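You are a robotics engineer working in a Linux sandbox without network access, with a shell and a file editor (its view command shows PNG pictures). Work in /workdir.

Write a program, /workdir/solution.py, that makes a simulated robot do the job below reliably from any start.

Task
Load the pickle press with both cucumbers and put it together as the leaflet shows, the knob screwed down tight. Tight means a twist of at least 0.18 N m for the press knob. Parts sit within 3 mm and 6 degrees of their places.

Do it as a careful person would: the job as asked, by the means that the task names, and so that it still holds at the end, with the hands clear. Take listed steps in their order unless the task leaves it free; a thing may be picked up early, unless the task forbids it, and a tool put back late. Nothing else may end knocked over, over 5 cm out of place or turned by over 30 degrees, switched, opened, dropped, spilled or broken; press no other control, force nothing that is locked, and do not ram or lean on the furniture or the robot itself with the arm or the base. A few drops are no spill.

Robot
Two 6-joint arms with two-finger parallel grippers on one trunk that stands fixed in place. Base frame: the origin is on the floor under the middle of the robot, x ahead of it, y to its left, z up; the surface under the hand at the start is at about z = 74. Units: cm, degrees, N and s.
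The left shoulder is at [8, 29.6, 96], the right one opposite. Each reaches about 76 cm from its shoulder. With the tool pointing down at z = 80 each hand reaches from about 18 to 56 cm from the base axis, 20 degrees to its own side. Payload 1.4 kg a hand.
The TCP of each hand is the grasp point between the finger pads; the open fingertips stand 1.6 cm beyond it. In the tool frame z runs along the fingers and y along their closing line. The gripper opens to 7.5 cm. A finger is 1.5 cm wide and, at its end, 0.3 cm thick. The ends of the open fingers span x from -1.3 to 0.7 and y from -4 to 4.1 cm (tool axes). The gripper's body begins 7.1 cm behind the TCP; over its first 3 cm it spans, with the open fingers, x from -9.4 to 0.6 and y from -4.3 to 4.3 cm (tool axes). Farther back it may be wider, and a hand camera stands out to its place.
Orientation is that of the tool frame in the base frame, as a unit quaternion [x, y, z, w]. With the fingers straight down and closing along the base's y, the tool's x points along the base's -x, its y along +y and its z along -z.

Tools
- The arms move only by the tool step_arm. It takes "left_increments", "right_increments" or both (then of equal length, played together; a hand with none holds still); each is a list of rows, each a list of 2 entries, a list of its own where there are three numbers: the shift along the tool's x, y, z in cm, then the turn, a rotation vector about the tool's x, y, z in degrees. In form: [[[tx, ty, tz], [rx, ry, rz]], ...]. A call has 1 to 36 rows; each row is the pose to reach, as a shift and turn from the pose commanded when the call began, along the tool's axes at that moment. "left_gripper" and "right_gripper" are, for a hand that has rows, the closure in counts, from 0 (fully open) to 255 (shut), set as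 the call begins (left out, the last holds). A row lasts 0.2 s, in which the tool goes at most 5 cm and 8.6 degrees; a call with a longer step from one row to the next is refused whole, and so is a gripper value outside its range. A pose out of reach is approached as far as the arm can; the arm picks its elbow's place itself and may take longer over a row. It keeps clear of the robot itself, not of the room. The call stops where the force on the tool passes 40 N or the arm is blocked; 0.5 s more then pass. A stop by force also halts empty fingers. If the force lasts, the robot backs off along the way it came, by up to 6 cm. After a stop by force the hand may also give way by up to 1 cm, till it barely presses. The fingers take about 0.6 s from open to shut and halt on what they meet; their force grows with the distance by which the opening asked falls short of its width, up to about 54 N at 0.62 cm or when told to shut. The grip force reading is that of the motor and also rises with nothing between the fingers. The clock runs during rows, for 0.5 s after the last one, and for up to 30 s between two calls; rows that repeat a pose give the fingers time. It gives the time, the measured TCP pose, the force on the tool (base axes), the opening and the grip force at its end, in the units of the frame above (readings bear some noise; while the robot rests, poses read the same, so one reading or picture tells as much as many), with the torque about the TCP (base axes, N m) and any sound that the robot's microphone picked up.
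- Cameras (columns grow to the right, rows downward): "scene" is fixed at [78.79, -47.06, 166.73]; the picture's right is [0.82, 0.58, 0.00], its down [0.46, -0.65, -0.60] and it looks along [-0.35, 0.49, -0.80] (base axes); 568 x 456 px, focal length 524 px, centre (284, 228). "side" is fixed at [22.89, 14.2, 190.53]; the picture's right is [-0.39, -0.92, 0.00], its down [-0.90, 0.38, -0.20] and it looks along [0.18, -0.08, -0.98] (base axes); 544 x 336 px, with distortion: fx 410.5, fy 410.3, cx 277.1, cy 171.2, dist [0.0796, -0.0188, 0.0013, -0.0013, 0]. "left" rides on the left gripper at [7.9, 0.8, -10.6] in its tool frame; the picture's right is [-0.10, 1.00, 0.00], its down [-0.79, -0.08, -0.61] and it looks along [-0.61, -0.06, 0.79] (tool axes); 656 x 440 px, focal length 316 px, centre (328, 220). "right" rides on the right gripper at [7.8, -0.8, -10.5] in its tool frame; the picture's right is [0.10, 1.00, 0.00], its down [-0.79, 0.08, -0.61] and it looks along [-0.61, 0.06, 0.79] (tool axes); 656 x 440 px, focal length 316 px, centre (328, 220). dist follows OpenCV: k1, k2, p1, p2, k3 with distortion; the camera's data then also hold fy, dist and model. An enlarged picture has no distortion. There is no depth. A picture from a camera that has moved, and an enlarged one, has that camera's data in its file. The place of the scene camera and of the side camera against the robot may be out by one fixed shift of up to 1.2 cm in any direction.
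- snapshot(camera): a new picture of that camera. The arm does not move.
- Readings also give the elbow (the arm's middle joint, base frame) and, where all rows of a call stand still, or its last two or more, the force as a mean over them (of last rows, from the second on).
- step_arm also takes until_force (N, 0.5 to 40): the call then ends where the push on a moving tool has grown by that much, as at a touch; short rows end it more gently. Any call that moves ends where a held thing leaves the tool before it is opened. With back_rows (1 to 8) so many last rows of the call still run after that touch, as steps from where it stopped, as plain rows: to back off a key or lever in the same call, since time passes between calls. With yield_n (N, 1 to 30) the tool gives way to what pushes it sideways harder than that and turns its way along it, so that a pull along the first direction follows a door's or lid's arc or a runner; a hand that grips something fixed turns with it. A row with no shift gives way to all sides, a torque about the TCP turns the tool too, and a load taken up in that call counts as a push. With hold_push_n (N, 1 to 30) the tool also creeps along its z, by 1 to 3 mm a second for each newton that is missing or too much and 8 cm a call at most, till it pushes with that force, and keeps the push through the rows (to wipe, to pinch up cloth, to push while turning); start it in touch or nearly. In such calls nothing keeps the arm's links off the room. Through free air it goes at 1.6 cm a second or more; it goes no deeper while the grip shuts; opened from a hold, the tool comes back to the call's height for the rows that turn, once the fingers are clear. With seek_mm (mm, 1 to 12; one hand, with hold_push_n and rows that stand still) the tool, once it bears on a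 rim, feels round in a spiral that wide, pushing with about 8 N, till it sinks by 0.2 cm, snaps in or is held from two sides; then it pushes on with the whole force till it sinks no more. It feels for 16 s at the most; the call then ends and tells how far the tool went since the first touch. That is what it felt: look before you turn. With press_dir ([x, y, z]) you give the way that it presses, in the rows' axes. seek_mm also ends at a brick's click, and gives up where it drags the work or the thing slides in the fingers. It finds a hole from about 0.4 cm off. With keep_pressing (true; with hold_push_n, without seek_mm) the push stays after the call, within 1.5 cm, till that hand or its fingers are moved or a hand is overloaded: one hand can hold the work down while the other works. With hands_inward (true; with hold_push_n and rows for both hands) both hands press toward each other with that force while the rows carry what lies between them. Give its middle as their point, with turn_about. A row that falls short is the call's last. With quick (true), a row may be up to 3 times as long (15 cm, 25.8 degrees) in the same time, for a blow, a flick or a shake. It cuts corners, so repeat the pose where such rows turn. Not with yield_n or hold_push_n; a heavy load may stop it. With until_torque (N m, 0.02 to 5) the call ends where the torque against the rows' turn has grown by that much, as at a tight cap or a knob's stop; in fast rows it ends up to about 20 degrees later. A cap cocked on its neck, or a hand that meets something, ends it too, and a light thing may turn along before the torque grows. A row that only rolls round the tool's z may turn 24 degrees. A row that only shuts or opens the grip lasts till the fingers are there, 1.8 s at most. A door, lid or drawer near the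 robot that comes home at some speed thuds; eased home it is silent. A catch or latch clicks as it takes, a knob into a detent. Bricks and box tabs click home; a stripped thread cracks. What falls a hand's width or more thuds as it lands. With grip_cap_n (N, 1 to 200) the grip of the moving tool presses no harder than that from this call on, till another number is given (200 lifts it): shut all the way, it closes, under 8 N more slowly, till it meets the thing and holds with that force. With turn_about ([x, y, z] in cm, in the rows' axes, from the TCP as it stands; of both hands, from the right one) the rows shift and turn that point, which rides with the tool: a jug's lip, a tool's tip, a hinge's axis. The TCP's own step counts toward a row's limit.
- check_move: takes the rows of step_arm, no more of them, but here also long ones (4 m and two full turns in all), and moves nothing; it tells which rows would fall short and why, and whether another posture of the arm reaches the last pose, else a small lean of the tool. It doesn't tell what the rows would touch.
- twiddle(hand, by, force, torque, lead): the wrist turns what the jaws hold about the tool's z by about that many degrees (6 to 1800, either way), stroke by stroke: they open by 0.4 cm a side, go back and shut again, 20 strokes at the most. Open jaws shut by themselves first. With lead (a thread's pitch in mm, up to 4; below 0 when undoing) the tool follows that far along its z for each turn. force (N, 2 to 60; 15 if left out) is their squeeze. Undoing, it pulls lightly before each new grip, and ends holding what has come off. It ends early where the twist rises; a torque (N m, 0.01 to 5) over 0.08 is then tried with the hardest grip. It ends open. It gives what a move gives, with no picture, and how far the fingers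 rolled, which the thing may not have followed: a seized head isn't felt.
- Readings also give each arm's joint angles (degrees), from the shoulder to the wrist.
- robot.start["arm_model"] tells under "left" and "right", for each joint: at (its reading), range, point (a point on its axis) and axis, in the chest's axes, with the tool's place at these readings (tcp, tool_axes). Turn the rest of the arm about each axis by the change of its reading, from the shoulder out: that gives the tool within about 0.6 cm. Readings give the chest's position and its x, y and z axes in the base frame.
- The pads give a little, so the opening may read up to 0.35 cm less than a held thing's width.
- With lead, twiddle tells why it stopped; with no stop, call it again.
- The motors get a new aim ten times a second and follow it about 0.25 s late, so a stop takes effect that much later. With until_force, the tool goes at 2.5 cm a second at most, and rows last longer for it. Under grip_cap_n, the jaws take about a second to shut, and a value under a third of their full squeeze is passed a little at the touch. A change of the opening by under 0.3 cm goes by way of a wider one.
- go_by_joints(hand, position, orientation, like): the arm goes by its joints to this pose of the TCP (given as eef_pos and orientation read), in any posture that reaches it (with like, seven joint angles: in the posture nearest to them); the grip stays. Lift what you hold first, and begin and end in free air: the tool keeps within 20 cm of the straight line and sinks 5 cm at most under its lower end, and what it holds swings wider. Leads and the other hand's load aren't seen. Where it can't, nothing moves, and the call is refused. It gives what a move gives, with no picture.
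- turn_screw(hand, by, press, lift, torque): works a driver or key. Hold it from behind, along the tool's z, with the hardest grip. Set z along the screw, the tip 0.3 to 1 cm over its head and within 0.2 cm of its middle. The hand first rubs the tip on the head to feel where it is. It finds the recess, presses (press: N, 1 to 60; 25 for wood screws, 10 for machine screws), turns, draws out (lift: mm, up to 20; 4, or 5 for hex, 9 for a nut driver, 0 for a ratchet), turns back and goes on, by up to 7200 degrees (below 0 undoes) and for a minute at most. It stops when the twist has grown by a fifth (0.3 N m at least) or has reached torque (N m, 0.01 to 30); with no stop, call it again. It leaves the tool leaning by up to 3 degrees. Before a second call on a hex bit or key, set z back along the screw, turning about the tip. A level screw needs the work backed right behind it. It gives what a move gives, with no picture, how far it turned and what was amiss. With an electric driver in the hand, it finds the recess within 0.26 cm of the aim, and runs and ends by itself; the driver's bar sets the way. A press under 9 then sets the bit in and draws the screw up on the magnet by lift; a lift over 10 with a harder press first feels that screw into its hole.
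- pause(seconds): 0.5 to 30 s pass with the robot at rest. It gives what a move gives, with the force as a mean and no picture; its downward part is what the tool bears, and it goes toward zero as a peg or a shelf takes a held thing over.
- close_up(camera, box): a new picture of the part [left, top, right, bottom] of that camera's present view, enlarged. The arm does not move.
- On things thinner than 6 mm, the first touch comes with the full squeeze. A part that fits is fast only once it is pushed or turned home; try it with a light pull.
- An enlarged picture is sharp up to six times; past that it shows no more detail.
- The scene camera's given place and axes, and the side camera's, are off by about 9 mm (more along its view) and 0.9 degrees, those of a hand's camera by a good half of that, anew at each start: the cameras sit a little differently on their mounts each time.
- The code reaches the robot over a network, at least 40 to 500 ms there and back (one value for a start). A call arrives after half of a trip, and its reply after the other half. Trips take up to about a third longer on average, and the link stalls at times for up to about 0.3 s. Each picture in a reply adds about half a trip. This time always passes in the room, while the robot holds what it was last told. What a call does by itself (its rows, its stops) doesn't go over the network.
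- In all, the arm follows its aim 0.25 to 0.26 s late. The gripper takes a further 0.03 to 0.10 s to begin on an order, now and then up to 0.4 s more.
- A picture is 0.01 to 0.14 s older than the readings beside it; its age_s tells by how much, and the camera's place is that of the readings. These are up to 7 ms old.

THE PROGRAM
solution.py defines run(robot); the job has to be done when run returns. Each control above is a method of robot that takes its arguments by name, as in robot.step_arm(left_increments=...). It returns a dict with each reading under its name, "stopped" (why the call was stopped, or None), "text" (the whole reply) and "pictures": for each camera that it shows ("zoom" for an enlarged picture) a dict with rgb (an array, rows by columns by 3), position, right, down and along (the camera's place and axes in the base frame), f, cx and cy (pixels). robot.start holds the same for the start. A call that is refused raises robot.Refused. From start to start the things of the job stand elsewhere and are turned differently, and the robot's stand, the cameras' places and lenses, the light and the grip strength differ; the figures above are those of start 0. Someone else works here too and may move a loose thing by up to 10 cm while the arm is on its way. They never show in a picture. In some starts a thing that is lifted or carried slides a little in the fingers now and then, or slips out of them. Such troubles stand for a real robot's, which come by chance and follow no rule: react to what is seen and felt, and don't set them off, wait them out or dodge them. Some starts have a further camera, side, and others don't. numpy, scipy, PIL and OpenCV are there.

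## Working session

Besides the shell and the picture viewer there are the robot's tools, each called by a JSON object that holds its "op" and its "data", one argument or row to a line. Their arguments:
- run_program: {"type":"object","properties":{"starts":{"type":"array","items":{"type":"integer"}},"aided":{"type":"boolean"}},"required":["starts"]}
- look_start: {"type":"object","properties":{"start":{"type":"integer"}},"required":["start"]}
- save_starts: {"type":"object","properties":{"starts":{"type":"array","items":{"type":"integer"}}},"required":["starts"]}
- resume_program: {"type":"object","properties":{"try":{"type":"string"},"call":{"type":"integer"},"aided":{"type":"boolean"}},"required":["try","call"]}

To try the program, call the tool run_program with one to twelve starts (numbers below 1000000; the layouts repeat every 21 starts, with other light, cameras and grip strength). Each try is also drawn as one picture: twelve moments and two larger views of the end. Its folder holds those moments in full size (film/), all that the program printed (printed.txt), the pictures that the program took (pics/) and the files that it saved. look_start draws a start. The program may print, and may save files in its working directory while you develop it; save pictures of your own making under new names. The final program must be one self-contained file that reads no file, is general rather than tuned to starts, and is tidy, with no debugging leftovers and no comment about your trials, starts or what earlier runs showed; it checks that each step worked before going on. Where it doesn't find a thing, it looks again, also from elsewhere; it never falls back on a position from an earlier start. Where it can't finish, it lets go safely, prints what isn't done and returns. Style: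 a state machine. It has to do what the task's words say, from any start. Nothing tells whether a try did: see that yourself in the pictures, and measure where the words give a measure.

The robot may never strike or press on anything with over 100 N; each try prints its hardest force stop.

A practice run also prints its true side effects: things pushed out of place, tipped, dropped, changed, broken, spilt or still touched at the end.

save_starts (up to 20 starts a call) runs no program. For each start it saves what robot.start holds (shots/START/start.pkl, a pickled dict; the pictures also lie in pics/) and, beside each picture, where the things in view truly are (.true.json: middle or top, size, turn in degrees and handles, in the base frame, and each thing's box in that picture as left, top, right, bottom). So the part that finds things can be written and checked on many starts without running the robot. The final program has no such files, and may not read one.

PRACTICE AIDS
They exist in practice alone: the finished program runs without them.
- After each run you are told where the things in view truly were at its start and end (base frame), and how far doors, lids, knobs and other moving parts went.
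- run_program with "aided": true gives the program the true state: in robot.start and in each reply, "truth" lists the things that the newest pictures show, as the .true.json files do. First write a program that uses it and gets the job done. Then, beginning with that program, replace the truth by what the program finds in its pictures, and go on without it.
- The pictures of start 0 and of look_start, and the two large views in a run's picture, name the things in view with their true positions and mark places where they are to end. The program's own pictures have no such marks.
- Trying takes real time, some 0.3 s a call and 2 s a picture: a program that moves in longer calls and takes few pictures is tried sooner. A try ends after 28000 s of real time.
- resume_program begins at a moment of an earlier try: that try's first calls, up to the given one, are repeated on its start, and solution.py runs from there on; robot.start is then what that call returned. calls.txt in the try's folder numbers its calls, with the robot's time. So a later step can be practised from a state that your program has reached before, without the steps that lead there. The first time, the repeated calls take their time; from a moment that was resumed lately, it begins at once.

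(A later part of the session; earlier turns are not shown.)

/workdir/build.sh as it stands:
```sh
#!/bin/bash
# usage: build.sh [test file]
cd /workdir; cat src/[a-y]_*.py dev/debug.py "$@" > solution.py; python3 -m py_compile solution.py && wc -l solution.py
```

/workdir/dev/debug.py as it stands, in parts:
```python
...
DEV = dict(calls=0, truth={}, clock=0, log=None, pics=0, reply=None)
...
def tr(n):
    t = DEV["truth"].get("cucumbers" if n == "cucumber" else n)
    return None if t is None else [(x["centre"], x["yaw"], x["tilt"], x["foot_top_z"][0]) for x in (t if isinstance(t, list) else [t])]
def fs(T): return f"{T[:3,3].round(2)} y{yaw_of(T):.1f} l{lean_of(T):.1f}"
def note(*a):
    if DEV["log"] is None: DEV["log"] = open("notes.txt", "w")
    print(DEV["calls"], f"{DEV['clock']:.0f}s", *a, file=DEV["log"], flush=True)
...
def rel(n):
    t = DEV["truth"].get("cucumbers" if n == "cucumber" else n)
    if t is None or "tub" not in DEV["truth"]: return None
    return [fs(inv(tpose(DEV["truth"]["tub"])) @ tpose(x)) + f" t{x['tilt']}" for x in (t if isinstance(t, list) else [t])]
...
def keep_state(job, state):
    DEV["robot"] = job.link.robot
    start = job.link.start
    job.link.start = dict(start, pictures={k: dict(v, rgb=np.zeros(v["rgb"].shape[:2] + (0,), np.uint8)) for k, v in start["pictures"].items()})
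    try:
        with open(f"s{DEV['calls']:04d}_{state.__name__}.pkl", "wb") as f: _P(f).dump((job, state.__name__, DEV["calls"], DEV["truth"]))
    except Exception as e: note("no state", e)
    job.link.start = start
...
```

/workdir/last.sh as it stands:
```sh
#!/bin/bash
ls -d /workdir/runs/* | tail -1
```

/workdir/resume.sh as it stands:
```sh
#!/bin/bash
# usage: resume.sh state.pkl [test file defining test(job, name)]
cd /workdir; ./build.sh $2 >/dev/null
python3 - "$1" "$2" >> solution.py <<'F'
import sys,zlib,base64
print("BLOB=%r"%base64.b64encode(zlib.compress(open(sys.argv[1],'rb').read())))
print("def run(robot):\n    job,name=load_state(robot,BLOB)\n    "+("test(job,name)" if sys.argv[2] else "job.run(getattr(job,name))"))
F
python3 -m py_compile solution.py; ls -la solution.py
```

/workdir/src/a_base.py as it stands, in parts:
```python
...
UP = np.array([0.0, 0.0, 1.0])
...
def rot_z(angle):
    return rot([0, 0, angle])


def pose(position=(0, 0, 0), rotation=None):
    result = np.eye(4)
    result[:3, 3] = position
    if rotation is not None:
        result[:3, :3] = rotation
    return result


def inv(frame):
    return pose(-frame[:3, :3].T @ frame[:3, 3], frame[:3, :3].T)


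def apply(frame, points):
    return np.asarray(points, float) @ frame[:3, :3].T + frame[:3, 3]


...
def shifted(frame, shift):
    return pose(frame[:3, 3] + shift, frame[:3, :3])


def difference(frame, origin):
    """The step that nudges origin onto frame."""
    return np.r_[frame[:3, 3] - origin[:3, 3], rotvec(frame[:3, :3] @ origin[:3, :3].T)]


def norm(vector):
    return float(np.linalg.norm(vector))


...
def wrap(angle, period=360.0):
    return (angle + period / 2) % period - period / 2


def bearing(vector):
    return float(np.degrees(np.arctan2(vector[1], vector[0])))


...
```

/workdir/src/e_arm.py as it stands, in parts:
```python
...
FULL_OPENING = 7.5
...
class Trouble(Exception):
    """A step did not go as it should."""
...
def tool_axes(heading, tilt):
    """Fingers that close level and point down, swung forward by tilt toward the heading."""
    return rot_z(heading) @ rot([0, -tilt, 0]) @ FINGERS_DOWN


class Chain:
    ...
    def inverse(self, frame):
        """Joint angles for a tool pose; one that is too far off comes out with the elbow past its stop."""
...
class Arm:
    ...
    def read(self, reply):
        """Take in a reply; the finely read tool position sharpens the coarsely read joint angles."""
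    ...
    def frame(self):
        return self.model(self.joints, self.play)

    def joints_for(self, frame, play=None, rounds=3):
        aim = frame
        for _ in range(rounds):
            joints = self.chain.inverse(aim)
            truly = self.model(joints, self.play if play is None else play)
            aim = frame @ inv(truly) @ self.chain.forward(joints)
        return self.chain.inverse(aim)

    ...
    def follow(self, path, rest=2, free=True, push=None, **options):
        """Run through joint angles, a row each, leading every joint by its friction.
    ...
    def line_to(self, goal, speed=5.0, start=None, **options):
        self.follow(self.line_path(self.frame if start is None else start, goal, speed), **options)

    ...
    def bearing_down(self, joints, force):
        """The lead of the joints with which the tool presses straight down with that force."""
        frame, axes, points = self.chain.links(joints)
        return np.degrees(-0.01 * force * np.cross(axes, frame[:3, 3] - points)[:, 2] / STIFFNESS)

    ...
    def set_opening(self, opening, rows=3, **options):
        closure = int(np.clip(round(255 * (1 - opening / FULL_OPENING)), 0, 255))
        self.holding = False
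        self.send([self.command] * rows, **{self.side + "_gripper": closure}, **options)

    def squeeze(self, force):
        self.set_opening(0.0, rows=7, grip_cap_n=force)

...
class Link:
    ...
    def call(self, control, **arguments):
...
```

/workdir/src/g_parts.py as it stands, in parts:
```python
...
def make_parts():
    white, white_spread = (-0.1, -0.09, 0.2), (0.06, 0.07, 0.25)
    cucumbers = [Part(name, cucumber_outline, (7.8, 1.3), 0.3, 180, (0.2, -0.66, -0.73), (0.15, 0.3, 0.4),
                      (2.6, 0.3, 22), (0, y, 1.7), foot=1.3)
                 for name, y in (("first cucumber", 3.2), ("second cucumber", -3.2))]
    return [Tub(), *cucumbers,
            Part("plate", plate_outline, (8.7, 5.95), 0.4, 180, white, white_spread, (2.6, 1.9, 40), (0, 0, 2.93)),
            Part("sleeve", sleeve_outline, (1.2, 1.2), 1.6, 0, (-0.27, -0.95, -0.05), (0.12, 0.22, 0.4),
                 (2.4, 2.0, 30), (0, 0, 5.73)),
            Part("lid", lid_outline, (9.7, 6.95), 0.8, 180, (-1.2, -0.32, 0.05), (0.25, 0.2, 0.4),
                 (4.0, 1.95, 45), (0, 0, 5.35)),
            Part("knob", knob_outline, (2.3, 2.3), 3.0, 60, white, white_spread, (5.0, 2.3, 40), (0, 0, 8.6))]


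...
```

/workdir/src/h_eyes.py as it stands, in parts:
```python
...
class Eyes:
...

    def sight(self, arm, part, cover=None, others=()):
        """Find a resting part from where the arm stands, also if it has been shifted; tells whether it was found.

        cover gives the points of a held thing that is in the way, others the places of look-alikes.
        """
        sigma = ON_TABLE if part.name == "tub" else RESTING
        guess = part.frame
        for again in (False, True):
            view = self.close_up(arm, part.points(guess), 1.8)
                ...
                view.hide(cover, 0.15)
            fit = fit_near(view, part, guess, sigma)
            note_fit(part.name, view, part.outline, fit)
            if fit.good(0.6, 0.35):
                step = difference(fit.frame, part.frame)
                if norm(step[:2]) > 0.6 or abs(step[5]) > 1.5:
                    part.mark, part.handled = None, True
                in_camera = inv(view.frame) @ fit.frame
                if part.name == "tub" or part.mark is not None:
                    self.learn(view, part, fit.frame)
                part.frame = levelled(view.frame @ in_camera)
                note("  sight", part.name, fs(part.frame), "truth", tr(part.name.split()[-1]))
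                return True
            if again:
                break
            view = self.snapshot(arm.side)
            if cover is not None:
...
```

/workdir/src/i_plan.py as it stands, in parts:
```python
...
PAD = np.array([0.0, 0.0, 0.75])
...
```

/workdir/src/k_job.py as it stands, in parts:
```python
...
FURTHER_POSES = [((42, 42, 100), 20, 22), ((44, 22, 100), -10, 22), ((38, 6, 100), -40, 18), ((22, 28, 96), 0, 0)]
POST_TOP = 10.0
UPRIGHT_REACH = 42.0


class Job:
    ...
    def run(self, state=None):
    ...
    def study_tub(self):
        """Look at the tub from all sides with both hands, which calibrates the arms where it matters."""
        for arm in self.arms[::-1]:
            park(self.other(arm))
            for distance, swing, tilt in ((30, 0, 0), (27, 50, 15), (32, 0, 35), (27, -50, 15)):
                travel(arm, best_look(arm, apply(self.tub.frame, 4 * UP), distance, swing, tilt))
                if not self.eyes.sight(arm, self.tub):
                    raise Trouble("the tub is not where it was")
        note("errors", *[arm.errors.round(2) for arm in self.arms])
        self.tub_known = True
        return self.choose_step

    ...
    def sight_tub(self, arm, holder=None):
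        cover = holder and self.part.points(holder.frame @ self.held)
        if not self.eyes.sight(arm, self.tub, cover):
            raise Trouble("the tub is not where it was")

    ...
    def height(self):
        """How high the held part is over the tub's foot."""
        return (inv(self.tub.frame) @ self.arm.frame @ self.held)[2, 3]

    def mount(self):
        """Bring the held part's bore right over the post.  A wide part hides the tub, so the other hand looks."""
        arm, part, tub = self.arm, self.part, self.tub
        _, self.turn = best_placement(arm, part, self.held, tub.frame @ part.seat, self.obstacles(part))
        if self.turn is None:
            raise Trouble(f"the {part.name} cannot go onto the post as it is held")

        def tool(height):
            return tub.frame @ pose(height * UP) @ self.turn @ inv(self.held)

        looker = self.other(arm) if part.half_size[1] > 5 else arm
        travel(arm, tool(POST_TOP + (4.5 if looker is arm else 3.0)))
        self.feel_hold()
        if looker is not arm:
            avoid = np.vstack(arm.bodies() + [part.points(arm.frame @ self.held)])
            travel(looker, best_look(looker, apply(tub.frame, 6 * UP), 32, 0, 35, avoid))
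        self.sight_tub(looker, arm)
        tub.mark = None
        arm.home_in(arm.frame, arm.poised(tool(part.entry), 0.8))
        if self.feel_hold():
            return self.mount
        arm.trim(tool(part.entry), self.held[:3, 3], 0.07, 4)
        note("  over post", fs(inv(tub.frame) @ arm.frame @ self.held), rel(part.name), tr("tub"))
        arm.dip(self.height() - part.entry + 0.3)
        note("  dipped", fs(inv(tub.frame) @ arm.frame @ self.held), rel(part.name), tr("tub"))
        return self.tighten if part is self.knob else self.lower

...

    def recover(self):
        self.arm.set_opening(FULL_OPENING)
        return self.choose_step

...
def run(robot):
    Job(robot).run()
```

```bash
cd /workdir && grep -v "learn\|in hand" $(./last.sh)/notes.txt | cut -c1-260 | tail -42
```

```text
234 471s   fit held knob [38.17 17.53 88.46] y-51.6 l1.1 m0.94 v0.69 [0.03 0.05 0.04 0.74 0.63 0.56]
235 471s   fit tub [38.19 17.49 74.09] y2.0 l0.6 m1.00 v0.65 [0.02 0.03 0.02 0.24 0.14 0.1 ]
235 471s   sight tub [38.11 17.48 74.09] y2.0 l0.0 truth [([38.6, 17.4, 79.0], -178.0, 0, 74.0)]
238 475s   fit held knob [38.4  17.49 84.92] y-51.2 l1.5 m0.95 v0.68 [0.03 0.05 0.04 0.79 0.66 0.62]
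238 475s    trim [-0.3  -0.01 -0.83  0.07] [ 0.   -0.23  0.08]
239 478s    trim [-0.28 -0.13 -0.86  0.03] [-0.13 -0.56  0.06]
240 480s    trim [-0.31  0.01 -0.91  0.  ] [-0.03 -0.19  0.01]
240 480s   over post [ 0.31 -0.02 10.91] y-53.1 l1.6 ['[-0.3   0.01 10.8 ] y-113.0 l0.0 t2'] [([38.6, 17.4, 79.0], -178.0, 0, 74.0)]
241 482s   dipped [-0.12  0.08  9.74] y-53.2 l0.5 ['[0.  0.  9.8] y-113.0 l0.0 t0'] [([38.6, 17.4, 79.0], -178.0, 0, 74.0)]
241 482s STATE tighten knob left
242 482s start [-0.12  0.08  9.74] y-53.2 l0.5 J6 82.6 lag [ 0.   1.1 -0.4  0.1 -0.   0. ] F [-1.8, 0.7, 0.8] T -0.03 ['[0.  0.  9.8] y-113.0 l0.0 t0'] [([38.6, 17.4, 79.0], -178.0, 0, 74.0)] sl [0.  0.  5.7] y-171.
244 484s pressed [-0.09  0.03  9.46] y-53.3 l0.3 J6 82.5 lag [-0.1  1.8  1.2 -1.8 -0.   0.1] F [0.1, 0.4, 9.0] T 0.07 ['[0.  0.  9.6] y-113.0 l0.0 t0'] [([38.6, 17.4, 79.0], -178.0, 0, 74.0)] sl [0.  0.  5.7] y-171.
246 491s turned [-0.1   0.14  9.48] y124.8 l0.3 J6 -85.3 lag [ 0.5 -0.3  1.1 -0.7 -0.8 -0.6] F [4.9, -1.6, 4.2] T 0.05 ['[0.  0.  9.5] y65.0 l0.0 t0'] [([38.5, 17.4, 79.0], -178.0, 0, 74.0)] sl [-0.1  0.   5.8] y-1
249 493s open [-0.12  0.08  9.46] y124.4 l0.5 J6 -85.7 lag [ 0.2 -0.9  0.2 -0.3 -0.4 -0.2] F [4.1, -2.2, 0.4] T 0.01 ['[0.  0.  9.5] y65.0 l0.0 t0'] [([38.5, 17.4, 79.0], -178.0, 0, 74.0)] sl [0.  0.  5.7] y-171.
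251 500s   fit held knob [38.02 17.54 83.52] y-113.2 l1.0 m1.00 v1.00 [0.02 0.03 0.03 0.51 0.49 0.4 ]
251 500s [-0.17 -0.06  2.89]
253 504s shut [-0.04  0.09  9.47] y-115.1 l1.2 J6 82.7 lag [-0.3 -0.9  0.2 -0.3  0.2  0.5] F [2.0, -1.4, 0.2] T -0.04 ['[0.  0.  9.5] y65.0 l0.0 t0'] [([38.5, 17.4, 79.0], -178.0, 0, 74.0)] sl [0.  0.  5.7] y-171.
255 512s turned [-0.15  0.1   9.33] y62.9 l1.9 J6 -86.2 lag [ 0.2 -0.6  0.9 -0.5 -0.4 -0.8] F [4.2, -1.1, 2.7] T 0.08 ['[0.  0.  9.4] y-117.0 l0.0 t0'] [([38.5, 17.4, 79.0], -178.0, 0, 74.0)] sl [0.  0.  5.7] y-171.
258 514s open [-0.18  0.    9.34] y62.9 l2.2 J6 -86.2 lag [ 0.2 -1.   0.4 -0.5 -0.3 -0.6] F [3.4, -1.3, 0.4] T 0.01 ['[0.  0.  9.4] y-118.0 l0.0 t0'] [([38.5, 17.4, 79.0], -178.0, 0, 74.0)] sl [0.  0.  5.7] y-171.
260 521s   fit held knob [38.04 17.56 83.46] y64.7 l0.9 m1.00 v1.00 [0.02 0.03 0.03 0.55 0.51 0.4 ]
260 521s [-0.43  0.01  2.99]
262 525s shut [-0.11  0.12  9.25] y62.9 l0.8 J6 81.6 lag [-0.3 -1.1  0.2 -0.2 -0.5  0.4] F [1.5, -1.5, -0.1] T 0.01 ['[0.  0.  9.4] y-117.0 l0.0 t0'] [([38.5, 17.4, 79.0], -178.0, 0, 74.0)] sl [-0.1  0.   5.7] y-1
264 532s turned [-0.07  0.12  9.13] y-118.2 l1.7 J6 -84.7 lag [ 0.4 -0.7  1.1 -0.5  0.1 -0.4] F [5.9, -2.0, 2.3] T 0.07 ['[ 0.1 -0.   9.3] y62.0 l0.0 t0'] [([38.6, 17.5, 79.0], -179.0, 0, 74.0)] sl [0.  0.  5.8] y-170.
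267 534s open [-0.05  0.13  9.18] y-118.4 l1.5 J6 -84.8 lag [ 0.1 -1.1  0.4 -0.5  0.2 -0.4] F [4.3, -1.4, -1.0] T 0.0 ['[0.  0.  9.3] y62.0 l0.0 t0'] [([38.5, 17.5, 79.0], -179.0, 0, 74.0)] sl [0.  0.  5.7] y-170.
269 541s   fit held knob [38.09 17.6  83.38] y-116.7 l0.9 m1.00 v1.00 [0.02 0.03 0.03 0.57 0.52 0.4 ]
269 541s [-0.56  0.04  2.87]
271 545s shut [-0.14  0.15  9.28] y-118.6 l0.9 J6 80.8 lag [-0.3 -1.1  0.2 -0.2 -0.5  0.4] F [1.3, -0.7, -0.6] T -0.04 ['[0.  0.  9.3] y62.0 l0.0 t0'] [([38.6, 17.5, 79.0], -179.0, 0, 74.0)] sl [0.  0.  5.7] y-170.
273 552s turned [-0.07  0.11  9.22] y60.9 l1.6 J6 -83.4 lag [ 0.3 -0.6  1.  -0.2 -0.1 -0.4] F [4.6, -2.1, 1.9] T 0.04 ['[0.  0.  9.3] y-120.0 l0.0 t0'] [([38.5, 17.5, 79.1], -178.0, 0, 74.0)] sl [0.  0.  5.8] y-171.
276 554s open [-0.08  0.12  9.36] y60.8 l1.6 J6 -83.5 lag [ 0.2 -0.8  0.2 -0.4  0.3 -0.5] F [3.9, -2.0, -1.0] T 0.01 ['[0.  0.  9.2] y-120.0 l0.0 t0'] [([38.5, 17.5, 79.0], -178.0, 0, 74.0)] sl [0.  0.  5.7] y-171.
278 561s   fit held knob [38.06 17.61 83.29] y62.5 l0.6 m1.00 v1.00 [0.02 0.03 0.03 0.61 0.54 0.38]
278 561s [-0.68  0.06  3.06]
280 565s shut [-0.16  0.16  9.15] y60.8 l0.6 J6 79.9 lag [-0.2 -1.1  0.4 -0.6 -0.3  0.4] F [2.4, -1.8, 0.9] T -0.03 ['[0.  0.  9.2] y-120.0 l0.0 t0'] [([38.6, 17.5, 79.0], -178.0, 0, 74.0)] sl [ 0.1 -0.   5.7] y-1
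282 572s turned [-0.07  0.13  9.05] y-118.8 l1.5 J6 -81.9 lag [ 0.4 -0.7  1.3 -0.5  0.2 -0.2] F [6.0, -1.9, 0.6] T 0.09 ['[0.  0.  9.2] y61.0 l0.0 t0'] [([38.5, 17.5, 79.0], -178.0, 0, 74.0)] sl [0.  0.  5.8] y-171.
285 574s open [-0.09  0.15  9.01] y-119.1 l1.5 J6 -82.2 lag [ 0.2 -1.1  0.2 -0.3  0.3 -0.2] F [4.3, -2.3, -0.7] T 0.06 ['[0.  0.  9.2] y60.0 l0.0 t0'] [([38.5, 17.5, 79.0], -178.0, 0, 74.0)] sl [0.  0.  5.7] y-171.
287 581s   fit held knob [38.03 17.62 83.19] y-117.3 l0.7 m1.00 v1.00 [0.02 0.03 0.03 0.63 0.55 0.38]
287 581s [-0.79 -0.01  3.12]
289 585s shut [-0.09  0.16  9.14] y-119.1 l0.3 J6 79.4 lag [-0.2 -1.1  0.5 -0.6 -0.4  0.4] F [2.3, -0.7, 0.2] T -0.01 ['[0.  0.  9.2] y61.0 l0.0 t0'] [([38.5, 17.5, 79.0], -178.0, 0, 74.0)] sl [0.  0.  5.7] y-171.
291 592s turned [-0.1   0.09  8.99] y62.1 l1.2 J6 -80.8 lag [ 0.3 -0.6  1.1 -0.4  0.  -0.6] F [5.1, -2.3, 2.6] T 0.07 ['[0.  0.  9.1] y-118.0 l0.0 t0'] [([38.5, 17.5, 79.0], -178.0, 0, 74.0)] sl [0.  0.  5.7] y-171.
294 594s open [-0.14  0.14  8.98] y61.9 l1.2 J6 -81.0 lag [ 0.2 -1.   0.3 -0.4  0.3 -0.3] F [3.2, -2.4, -1.0] T 0.03 ['[0.  0.  9.1] y-119.0 l0.0 t0'] [([38.5, 17.5, 79.0], -178.0, 0, 74.0)] sl [0.  0.  5.7] y-171.
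296 601s   fit held knob [38.02 17.64 83.13] y63.6 l0.6 m1.00 v1.00 [0.03 0.03 0.03 0.66 0.57 0.38]
296 601s [-0.79 -0.09  3.24]
298 605s shut [-0.06  0.16  8.95] y61.9 l0.6 J6 79.3 lag [-0.2 -1.   0.2 -0.3 -0.6  0.3] F [2.1, -0.1, 0.3] T -0.02 ['[0.  0.  9.1] y-119.0 l0.0 t0'] [([38.5, 17.5, 79.0], -178.0, 0, 74.0)] sl [0.  0.  5.7] y-171.
```

```bash
cd /workdir && python3 - <<'E'
p='src/h_eyes.py'; s=open(p).read()
s=s.replace("def sight(self, arm, part, cover=None, others=()):","def sight(self, arm, part, cover=None, others=(), study=False):")
s=s.replace('if part.name == "tub" or part.mark is not None:','if study or part.mark is not None:')
open(p,'w').write(s)
p='src/k_job.py'; s=open(p).read()
s=s.replace("if not self.eyes.sight(arm, self.tub):\n                    raise","if not self.eyes.sight(arm, self.tub, study=True):\n                    raise")
s=s.replace("return self.tighten if part is self.knob else self.lower","return self.start_thread if part is self.knob else self.lower")
s=s.replace('''    def recover(self):''','''    # -- screwing the knob down

    def start_thread(self):
        arm, knob, tub = self.arm, self.knob, self.tub
        arm.line_to(shifted(arm.frame, UP * (THREAD_TOP - 0.6 - self.height())), 1.5, free=False)
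        note("  on thread", fs(inv(self.tub.frame) @ arm.frame @ self.held), rel("knob"), tr("tub"))
        if self.height() > THREAD_TOP + 0.25:
            raise Trouble("the knob stands on the post")
        knob.frame = tub.frame @ pose(self.height() * UP)
        self.turn_knob(-STROKE, 3.0)
        tub.contents[knob.name], knob.fitted = knob, True
        return self.regrip

    def roll(self):
        """How far the hand over the knob is turned back from pointing away from its arm."""
        return wrap(bearing(-self.arm.frame[:3, 0]) - bearing(self.knob.frame[:3, 3] - self.arm.chain.base))

    def turn_knob(self, roll, press=0.0, step=6.5, **options):
        """Roll the hand about the knob's axis, bearing down on it with the force press."""
        arm, now = self.arm, self.roll()
        axis = pose(self.knob.frame[:3, 3])
        start = arm.frame if press else self.over_knob(now)
        path = [arm.joints_for(axis @ pose(rotation=rot_z(turn)) @ inv(axis) @ start)
                for turn in np.linspace(0, roll - now, int(abs(roll - now) / step) + 2)[1:]]
        arm.follow(path, free=not press, push=[arm.bearing_down(joints, press) for joints in path], **options)

    def over_knob(self, roll):
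        point = apply(self.knob.frame, self.knob.grip_height * UP)
        return pose(point, tool_axes(bearing(point - self.arm.chain.base) + roll, 0)) @ pose(-PAD)

    def sight_knob(self):
        """Find the press and the knob on it; gives how far the knob is from its seat."""
        self.sight_tub(self.arm)
        if not self.eyes.sight(self.arm, self.knob):
            raise Trouble("the knob does not show on the post")
        return apply(inv(self.tub.frame), self.knob.frame[:3, 3]) - self.knob.seat[:3, 3]

    def regrip(self):
        arm = self.arm
        arm.follow([arm.joints], free=False, rest=0)
        arm.set_opening(FULL_OPENING)
        self.turn_knob(STROKE)
        note("  knob", self.sight_knob().round(2), rel("knob"), tr("tub"))
        if norm(difference(self.over_knob(STROKE), arm.frame)[:3]) > 0.3:
            arm.line_to(self.over_knob(STROKE), 1.0)
        note("  regrip miss", difference(self.over_knob(STROKE), arm.frame).round(2))
        arm.squeeze(self.knob.force)
        return self.tighten

    def recover(self):''')
s=s.replace("POST_TOP = 10.0\n","POST_TOP = 10.0\nTHREAD_TOP = 9.6\nSTROKE = 95.0\n")
open(p,'w').write(s)
p='src/g_parts.py'; s=open(p).read()
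s=s.replace("(0, 0, 8.6))","(0, 0, 8.53))")
open(p,'w').write(s)
E
cat > dev/t5.py <<'E'

def test(job, name):
    job.run(getattr(job, name))
    arm = job.arm
    if not job.knob.fitted: return
    def st(tag):
        r = DEV["reply"]
        job.link.call("check_move", left_increments=[[[0,0,0],[0,0,0]]])
        note(tag, "roll", round(job.roll(), 1), "lag", (arm.chain.inverse(arm.command) - arm.joints).round(1), "F", r[arm.side + "_wrist_force"], "T", r[arm.side + "_torque"][2], rel("knob"), tr("tub"), "sl", rel("sleeve")[0][:24], rel("plate")[0][:24])
    while (inv(job.tub.frame) @ job.knob.frame)[2, 3] > 8.53 + 0.22:
        job.turn_knob(-STROKE, 3.0)
        st("turned")
        job.regrip()
    keep_state(job, job.tighten)
    for k in range(4):
        y0 = DEV["truth"]["tub"]["yaw"]
        for roll in np.arange(80, -96, -15):
            job.turn_knob(roll, 3.0, 4.0)
            st("seg")
            if abs(wrap(DEV["truth"]["tub"]["yaw"] - y0)) > 12: return
        job.regrip()
        keep_state(job, job.tighten)
E
./resume.sh runs/017_start0/s0161_approach.pkl dev/t5.py
```

```text
-rw-r--r-- 1 agent agent 114369 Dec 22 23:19 solution.py
```

{"op": "resume_program", "data": {
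  "try": "runs/017_start0",
  "call": 161,
  "aided": true
}}

```text
start 0: the program ran to its end; ended at 783 s after 255 calls; force stops 0; side effects: pickle knob is still touched; picture: runs/022_start0/film.png
truly, at the start (base frame, cm): pickle tub middle [38.6, 17.5, 79.0], turned -178.0 degrees; cucumber middle [53.3, 56.6, 75.7], turned -7.0 degrees; cucumber middle [51.4, 51.1, 75.7], turned -7.0 degrees; press plate middle [50.8, 41.1, 75.8], turned -7.0 degrees; press sleeve middle [40.8, -20.5, 75.4], turned -26.0 degrees; press lid middle [54.5, -0.1, 75.5], turned 0.0 degrees; press knob middle [58.2, -26.1, 75.6], turned 114.0 degrees; cucumber tray middle [51.5, 47.0, 74.6], turned -97.0 degrees
truly, at the end (base frame, cm): pickle tub middle [38.6, 17.5, 79.0], turned 165.0 degrees; press plate middle [38.5, 17.6, 78.3], turned -17.0 degrees; press sleeve middle [38.5, 17.6, 81.1], turned -14.0 degrees; press lid middle [38.5, 17.5, 80.5], turned -15.0 degrees; press knob middle [38.6, 17.5, 84.2], turned -91.0 degrees; oak tray middle [54.5, -4.7, 74.6], turned -90.0 degrees; cucumber tray middle [51.5, 47.0, 74.6], turned -97.0 degrees; pickle press leaflet middle [79.5, 22.6, 87.3], turned -89.0 degrees
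```

```bash
cd /workdir && grep -v "learn\|in hand\| fit \| sight " $(./last.sh)/notes.txt | cut -c1-250 | tail -62
```

```text
279 579s   knob [0.01 0.02 0.56] ['[0.  0.  9.1] y28.0 l0.0 t0'] [([38.5, 17.4, 79.0], -179.0, 0, 74.0)]
279 579s   regrip miss [ 0.06  0.19 -0.04  0.17  0.19  0.15]
282 590s turned roll -94.1 lag [ 0.1 -0.6  0.9 -0.5 -1.2 -1.3] F [1.9, -1.6, 1.4] T 0.08 ['[0.  0.  9.1] y-161.0 l0.0 t0'] [([38.5, 17.4, 79.0], -179.0, 0, 74.0)] sl [ 0.1 -0.   5.8] y-179.0 [0.  0.  2.9] y178.0 l0.
287 599s   knob [0.02 0.01 0.47] ['[0.  0.  9.1] y-162.0 l0.0 t0'] [([38.5, 17.4, 79.0], -179.0, 0, 74.0)]
288 601s   regrip miss [-0.09 -0.   -0.07  0.18 -0.09 -0.09]
291 611s turned roll -94.4 lag [ 0.2 -0.5  1.  -0.4 -1.  -1. ] F [4.4, -1.8, 3.1] T 0.09 ['[0. 0. 9.] y9.0 l0.0 t0'] [([38.5, 17.4, 79.0], -179.0, 0, 74.0)] sl [0.  0.  5.7] y-179.0 l0 [0.  0.  2.9] y178.0 l0.
296 621s   knob [0.02 0.02 0.38] ['[0. 0. 9.] y9.0 l0.0 t0'] [([38.5, 17.4, 79.0], -179.0, 0, 74.0)]
296 621s   regrip miss [ 0.08  0.28 -0.05  0.12 -0.11  0.52]
299 631s turned roll -93.9 lag [ 0.  -0.6  1.  -0.5 -1.2 -1.5] F [1.9, -0.5, 1.9] T 0.09 ['[0.  0.  8.9] y-179.0 l0.0 t0'] [([38.5, 17.4, 79.0], -179.0, 0, 74.0)] sl [0.  0.  5.7] y-179.0 l0 [-0.  -0.1  2.9] y178.0 
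304 641s   knob [0.03 0.03 0.29] ['[0.  0.  8.9] y-179.0 l0.0 t0'] [([38.5, 17.4, 79.0], -179.0, 0, 74.0)]
305 643s   regrip miss [-0.01  0.09  0.04  0.14  0.29 -0.01]
308 653s turned roll -94.7 lag [ 0.3 -0.4  1.  -0.6 -0.9 -0.5] F [3.6, -1.6, 2.5] T 0.09 ['[0.  0.  8.8] y-9.0 l0.0 t0'] [([38.6, 17.5, 79.0], -179.0, 0, 74.0)] sl [0.1 0.1 5.7] y-179.0 l0 [ 0.1 -0.   2.9] y178.0 
313 662s   knob [0.03 0.01 0.21] ['[0.  0.  8.8] y-9.0 l0.0 t0'] [([38.6, 17.5, 79.0], -179.0, 0, 74.0)]
313 662s   regrip miss [ 0.05  0.19 -0.04  0.18  0.11  0.29]
316 668s seg roll 81.0 lag [ 0.   1.6 -0.8  0.8  0.9 -1.5] F [-1.9, -0.6, 2.0] T 0.09 ['[ 0.1 -0.   8.8] y-23.0 l0.0 t0'] [([38.6, 17.5, 79.0], -179.0, 0, 74.0)] sl [ 0.1 -0.   5.7] y-179.0 [ 0.1 -0.   2.9] y178.0 
318 669s seg roll 66.3 lag [ 0.3  1.8 -0.8  0.6  0.9 -1.9] F [-2.2, -0.1, 3.3] T 0.05 ['[0.  0.  8.8] y-38.0 l0.0 t0'] [([38.5, 17.5, 79.0], -179.0, 0, 74.0)] sl [ 0.1 -0.   5.8] y-179.0 [0.  0.  2.9] y178.0 l0.
320 671s seg roll 50.8 lag [ 0.2  1.6 -0.6  0.3  0.6 -1.4] F [-2.5, 1.3, 2.4] T 0.07 ['[0.  0.  8.8] y-53.0 l0.0 t0'] [([38.5, 17.5, 79.0], -179.0, 0, 74.0)] sl [ 0.1 -0.   5.7] y-179.0 [ 0.1 -0.   2.9] y178.0 
322 673s seg roll 35.4 lag [ 0.3  1.5 -0.5  0.2  0.7 -1.1] F [-2.4, -0.2, 2.6] T 0.07 ['[0.  0.  8.8] y-68.0 l0.0 t0'] [([38.5, 17.5, 79.0], -179.0, 0, 74.0)] sl [ 0.1 -0.   5.7] y-179.0 [ 0.1 -0.   2.9] y178.0 
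324 675s seg roll 20.7 lag [ 0.3  1.7 -0.7  0.3  0.4 -1.3] F [-2.8, 1.4, 2.3] T 0.05 ['[0.  0.  8.8] y-83.0 l0.0 t0'] [([38.5, 17.5, 79.0], -179.0, 0, 74.0)] sl [ 0.1 -0.   5.7] y-179.0 [ 0.1 -0.   2.9] y178.0 
326 677s seg roll 5.6 lag [ 0.3  1.6 -0.6  0.2  0.3 -1.2] F [-4.6, 0.8, 1.8] T 0.05 ['[0.  0.  8.8] y-98.0 l0.0 t0'] [([38.5, 17.5, 79.0], -179.0, 0, 74.0)] sl [ 0.1 -0.   5.7] y-179.0 [ 0.1 -0.   2.9] y178.0 
328 679s seg roll -9.5 lag [ 0.3  1.4  1.   0.  -0.5 -1.1] F [2.0, -1.5, 7.3] T 0.09 ['[0.  0.  8.7] y-113.0 l0.0 t0'] [([38.5, 17.5, 79.0], -179.0, 0, 74.0)] sl [ 0.1 -0.   5.7] y-179.0 [ 0.1 -0.   2.9] y178.0 
330 681s seg roll -24.4 lag [ 0.3 -0.4  1.  -1.1 -0.7 -1.2] F [3.3, -0.8, 3.0] T 0.1 ['[0.  0.  8.7] y-128.0 l0.0 t0'] [([38.5, 17.5, 79.0], -179.0, 0, 74.0)] sl [ 0.1 -0.   5.7] y-179.0 [ 0.1 -0.   2.9] y178.0 
332 683s seg roll -39.8 lag [ 0.3 -0.2  0.7 -0.9 -0.8 -0.7] F [4.1, -2.4, 2.9] T 0.13 ['[0.  0.  8.7] y-144.0 l0.0 t0'] [([38.5, 17.5, 79.0], -179.0, 0, 74.0)] sl [ 0.1 -0.   5.7] y-179.0 [ 0.1 -0.   2.9] y178.0 
334 684s seg roll -54.5 lag [ 0.3 -0.4  0.9 -0.9 -0.9 -1. ] F [4.0, -2.1, 2.8] T 0.08 ['[0.  0.  8.7] y-158.0 l0.0 t0'] [([38.5, 17.5, 79.0], -179.0, 0, 74.0)] sl [ 0.1 -0.   5.7] y-179.0 [ 0.1 -0.   2.9] y178.0 
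336 686s seg roll -69.2 lag [ 0.3 -0.5  1.1 -0.8 -1.1 -1.4] F [1.4, -0.9, 2.9] T 0.1 ['[0.  0.  8.7] y-173.0 l0.0 t0'] [([38.5, 17.5, 79.0], -179.0, 0, 74.0)] sl [ 0.1 -0.   5.7] y-179.0 [ 0.1 -0.   2.9] y178.0 
338 688s seg roll -84.4 lag [ 0.3 -0.4  1.  -0.6 -1.1 -1.2] F [1.8, -1.5, 2.2] T 0.08 ['[0.  0.  8.7] y172.0 l0.0 t0'] [([38.5, 17.5, 79.0], -179.0, 0, 74.0)] sl [ 0.1 -0.   5.7] y-179.0 [ 0.1 -0.   2.9] y178.0 
343 698s   knob [0.03 0.01 0.13] ['[0.  0.  8.7] y172.0 l0.0 t0'] [([38.5, 17.5, 79.0], -179.0, 0, 74.0)]
343 698s   regrip miss [ 0.01  0.1  -0.09  0.17  0.19  0.04]
346 703s seg roll 80.6 lag [ 0.1  1.4 -0.6  0.6  0.9 -1. ] F [-3.6, 1.4, 1.4] T 0.09 ['[0.  0.  8.7] y157.0 l0.0 t0'] [([38.5, 17.5, 79.0], -179.0, 0, 74.0)] sl [0.  0.  5.7] y-179.0 l0 [0.  0.  2.9] y178.0 l0.
348 705s seg roll 65.4 lag [ 0.2  1.6 -0.6  0.4  0.9 -1. ] F [-3.9, 0.4, 2.3] T 0.08 ['[0.  0.  8.7] y142.0 l0.0 t0'] [([38.5, 17.5, 79.0], -179.0, 0, 74.0)] sl [0.  0.  5.7] y-179.0 l0 [0.  0.  2.9] y178.0 l0.
350 706s seg roll 50.6 lag [ 0.3  1.7 -0.7  0.4  0.7 -1.2] F [-3.0, 0.8, 2.1] T 0.09 ['[0.  0.  8.7] y127.0 l0.0 t0'] [([38.5, 17.5, 79.0], -179.0, 0, 74.0)] sl [0.  0.  5.7] y-179.0 l0 [0.  0.  2.9] y178.0 l0.
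352 708s seg roll 35.5 lag [ 0.3  1.5 -0.5  0.1  0.6 -1.1] F [-4.0, 1.4, 2.5] T 0.07 ['[0.  0.  8.7] y112.0 l0.0 t0'] [([38.5, 17.5, 79.0], -179.0, 0, 74.0)] sl [0.  0.  5.7] y-179.0 l0 [0.  0.  2.9] y178.0 l0.
354 710s seg roll 20.6 lag [ 0.3  1.7 -0.7  0.3  0.5 -1.2] F [-3.4, 0.4, 1.5] T 0.06 ['[0.  0.  8.7] y97.0 l0.0 t0'] [([38.5, 17.5, 79.0], -179.0, 0, 74.0)] sl [0.  0.  5.7] y-179.0 l0 [0.  0.  2.9] y178.0 l0.
356 712s seg roll 5.2 lag [ 0.3  1.5 -0.5  0.1  0.4 -0.9] F [-5.1, 2.4, 2.2] T 0.09 ['[0.  0.  8.7] y82.0 l0.0 t0'] [([38.5, 17.5, 79.0], -179.0, 0, 74.0)] sl [0.  0.  5.7] y-179.0 l0 [0.  0.  2.9] y178.0 l0.
358 714s seg roll -9.3 lag [ 0.3  1.3 -0.2 -0.3  0.1 -1.3] F [-4.5, 2.1, 2.0] T 0.05 ['[0.  0.  8.7] y67.0 l0.0 t0'] [([38.5, 17.5, 79.0], -179.0, 0, 74.0)] sl [0.  0.  5.7] y-179.0 l0 [0.  0.  2.9] y178.0 l0.
360 716s seg roll -24.4 lag [ 0.3 -0.4  1.  -1.2 -0.1 -1.2] F [3.3, -0.8, 3.3] T 0.06 ['[0.  0.  8.7] y52.0 l0.0 t0'] [([38.5, 17.5, 79.0], -179.0, 0, 74.0)] sl [0.  0.  5.7] y-179.0 l0 [0.  0.  2.9] y178.0 l0.
362 718s seg roll -39.1 lag [ 0.3 -0.5  1.1 -1.3 -0.2 -1.5] F [1.6, -0.6, 2.9] T 0.11 ['[0.  0.  8.6] y38.0 l0.0 t0'] [([38.5, 17.5, 79.0], -179.0, 0, 74.0)] sl [0.  0.  5.7] y-179.0 l0 [0.  0.  2.9] y178.0 l0.
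364 719s seg roll -54.0 lag [ 0.3 -0.6  1.2 -1.1 -0.4 -1.6] F [2.1, -0.8, 2.8] T 0.05 ['[0.  0.  8.6] y23.0 l0.0 t0'] [([38.5, 17.5, 79.0], -179.0, 0, 74.0)] sl [0.  0.  5.7] y-179.0 l0 [0.  0.  2.9] y178.0 l0.
366 722s seg roll -69.5 lag [ 0.3 -0.2  0.8 -0.6 -0.4 -1. ] F [1.9, -1.7, 2.4] T 0.1 ['[0.  0.  8.6] y7.0 l0.0 t0'] [([38.5, 17.5, 79.0], -179.0, 0, 74.0)] sl [0.  0.  5.7] y-179.0 l0 [0.  0.  2.9] y178.0 l0.
368 723s seg roll -84.3 lag [ 0.3 -0.4  1.  -0.6 -0.4 -1.2] F [2.2, -2.4, 2.1] T 0.08 ['[0.  0.  8.6] y-8.0 l0.0 t0'] [([38.6, 17.5, 79.0], -179.0, 0, 74.0)] sl [ 0.1 -0.   5.7] y-179.0 [ 0.1 -0.   2.9] y178.0 
373 732s   knob [0.02 0.01 0.04] ['[0.  0.  8.6] y-8.0 l0.0 t0'] [([38.6, 17.5, 79.0], -179.0, 0, 74.0)]
373 732s   regrip miss [ 0.11  0.24 -0.03 -0.09 -0.13  0.49]
376 738s seg roll 81.0 lag [ 0.   1.6 -0.7  0.7  0.9 -1.5] F [-2.7, 0.3, 1.7] T 0.09 ['[0.  0.  8.6] y-21.0 l0.0 t0'] [([38.6, 17.5, 79.0], -179.0, 0, 74.0)] sl [ 0.1 -0.   5.7] y-179.0 [ 0.1 -0.   2.9] y178.0 
378 740s seg roll 65.7 lag [ 0.3  1.7 -0.6  0.5  0.9 -1.4] F [-2.0, 0.5, 2.6] T 0.07 ['[0.  0.  8.6] y-36.0 l0.0 t0'] [([38.5, 17.5, 79.0], -179.0, 0, 74.0)] sl [0.  0.  5.7] y-179.0 l0 [0.  0.  2.9] y178.0 l0.
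380 742s seg roll 50.7 lag [ 0.2  1.6 -0.6  0.4  0.7 -1.4] F [-1.7, 0.3, 2.9] T 0.1 ['[0.  0.  8.6] y-51.0 l0.0 t0'] [([38.5, 17.5, 79.0], -179.0, 0, 74.0)] sl [0.  0.  5.7] y-179.0 l0 [0.  0.  2.9] y178.0 l0.
382 743s seg roll 35.5 lag [ 0.3  1.6 -0.6  0.3  0.6 -1.2] F [-3.0, 1.7, 2.7] T 0.07 ['[0.  0.  8.6] y-66.0 l0.0 t0'] [([38.5, 17.5, 79.0], -179.0, 0, 74.0)] sl [0.  0.  5.7] y-179.0 l0 [0.  0.  2.9] y178.0 l0.
384 745s seg roll 20.5 lag [ 0.3  1.5 -0.5  0.1  0.5 -1.1] F [-4.6, 1.5, 2.5] T 0.06 ['[0.  0.  8.6] y-82.0 l0.0 t0'] [([38.5, 17.5, 79.0], -179.0, 0, 74.0)] sl [0.  0.  5.7] y-179.0 l0 [0.  0.  2.9] y178.0 l0.
386 747s seg roll 5.3 lag [ 0.2  1.7 -0.7  0.3  0.3 -1. ] F [-3.6, 1.0, 1.8] T 0.09 ['[0.  0.  8.6] y-97.0 l0.0 t0'] [([38.5, 17.5, 79.0], -179.0, 0, 74.0)] sl [0.  0.  5.7] y-179.0 l0 [0.  0.  2.9] y178.0 l0.
388 749s seg roll -9.6 lag [ 0.3 -0.4  1.  -1.2 -0.6 -1. ] F [0.9, -0.4, 2.9] T 0.08 ['[0.  0.  8.6] y-112.0 l0.0 t0'] [([38.5, 17.5, 79.0], -179.0, 0, 74.0)] sl [0.  0.  5.7] y-179.0 l0 [0.  0.  2.9] y178.0 l0.
390 751s seg roll -24.7 lag [ 0.3 -0.4  0.8 -1.  -0.7 -0.9] F [4.0, -1.8, 2.6] T 0.11 ['[0.  0.  8.6] y-127.0 l0.0 t0'] [([38.5, 17.5, 79.0], -179.0, 0, 74.0)] sl [0.  0.  5.7] y-179.0 l0 [0.  0.  2.9] y178.0 l0.
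392 753s seg roll -39.3 lag [ 0.3 -0.5  1.  -1.1 -0.8 -1.3] F [2.2, -1.7, 2.7] T 0.08 ['[0.  0.  8.6] y-141.0 l0.0 t0'] [([38.5, 17.5, 79.0], -179.0, 0, 74.0)] sl [0.  0.  5.7] y-179.0 l0 [0.  0.  2.9] y178.0 l0.
394 755s seg roll -54.4 lag [ 0.3 -0.4  0.9 -0.8 -1.  -1.2] F [3.1, -1.4, 3.0] T 0.07 ['[0.  0.  8.6] y-156.0 l0.0 t0'] [([38.5, 17.5, 79.0], -179.0, 0, 74.0)] sl [0.  0.  5.7] y-179.0 l0 [0.  0.  2.9] y178.0 l0.
396 756s seg roll -68.9 lag [ 0.3 -0.6  1.1 -0.8 -1.2 -1.7] F [2.9, -0.6, 1.7] T 0.1 ['[0.  0.  8.6] y-171.0 l0.0 t0'] [([38.5, 17.5, 79.0], -179.0, 0, 74.0)] sl [0.  0.  5.7] y-179.0 l0 [0.  0.  2.9] y178.0 l0.
398 758s seg roll -84.1 lag [ 0.3 -0.5  1.1 -0.6 -1.  -1.4] F [1.8, -1.2, 2.6] T 0.05 ['[0.  0.  8.5] y174.0 l0.0 t0'] [([38.6, 17.5, 79.0], -179.0, 0, 74.0)] sl [ 0.1 -0.   5.7] y-179.0 [ 0.1 -0.   2.9] y178.0 
403 768s   knob [ 0.03  0.02 -0.05] ['[0.  0.  8.5] y174.0 l0.0 t0'] [([38.6, 17.5, 79.0], -179.0, 0, 74.0)]
403 768s   regrip miss [-0.01  0.2  -0.1   0.1  -0.16  0.08]
406 773s seg roll 81.1 lag [ 0.1  1.6 -0.7  0.6  0.9 -1.5] F [-2.3, -0.7, 1.9] T 0.09 ['[0.  0.  8.5] y160.0 l0.0 t0'] [([38.6, 17.5, 79.0], -179.0, 0, 74.0)] sl [ 0.1 -0.   5.7] y-179.0 [ 0.1 -0.   2.9] y178.0 
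408 775s seg roll 66.0 lag [ 0.2  1.6 -0.5  0.3  0.9 -1.7] F [-4.7, 1.2, 2.1] T 0.18 ['[0.  0.  8.5] y145.0 l0.0 t0'] [([38.6, 17.5, 79.0], -179.0, 0, 74.0)] sl [ 0.1 -0.   5.7] y-179.0 [ 0.1 -0.   2.9] y178.0 
410 777s seg roll 51.4 lag [ 0.4  1.5 -0.5  0.2  0.7 -1.9] F [-4.5, 1.2, 2.5] T 0.2 ['[0.  0.  8.5] y130.0 l0.0 t0'] [([38.6, 17.5, 79.0], -179.0, 0, 74.0)] sl [ 0.1 -0.   5.7] y-179.0 [ 0.1 -0.   2.9] y178.0 
412 779s seg roll 37.5 lag [ 0.7  1.6 -0.5  0.   0.8 -2.8] F [-2.8, 0.5, 2.3] T 0.38 ['[0.  0.  8.5] y118.0 l0.0 t0'] [([38.6, 17.6, 79.0], -180.0, 0, 74.0)] sl [0.  0.  5.7] y-179.0 l0 [0.  0.  2.9] y178.0 l0.
414 781s seg roll 24.3 lag [ 0.8  1.7 -0.8  0.1  0.5 -4.4] F [-3.9, 1.6, 1.5] T 0.61 ['[0.  0.  8.5] y104.0 l0.0 t0'] [([38.6, 17.6, 79.0], -180.0, 0, 74.0)] sl [0.  0.  5.7] y-179.0 l0 [0.  0.  2.9] y178.0 l0.
416 783s seg roll 8.7 lag [ 0.6  1.7 -0.7  0.1  0.3 -4. ] F [-3.9, 2.2, 1.7] T 0.55 ['[0.  0.  8.5] y104.0 l0.0 t0'] [([38.6, 17.5, 79.0], 165.0, 0, 74.0)] sl [ 0.12 -0.07  5.7 ] y-17 [ 0.12 -0.07  2.9 ] y178
```

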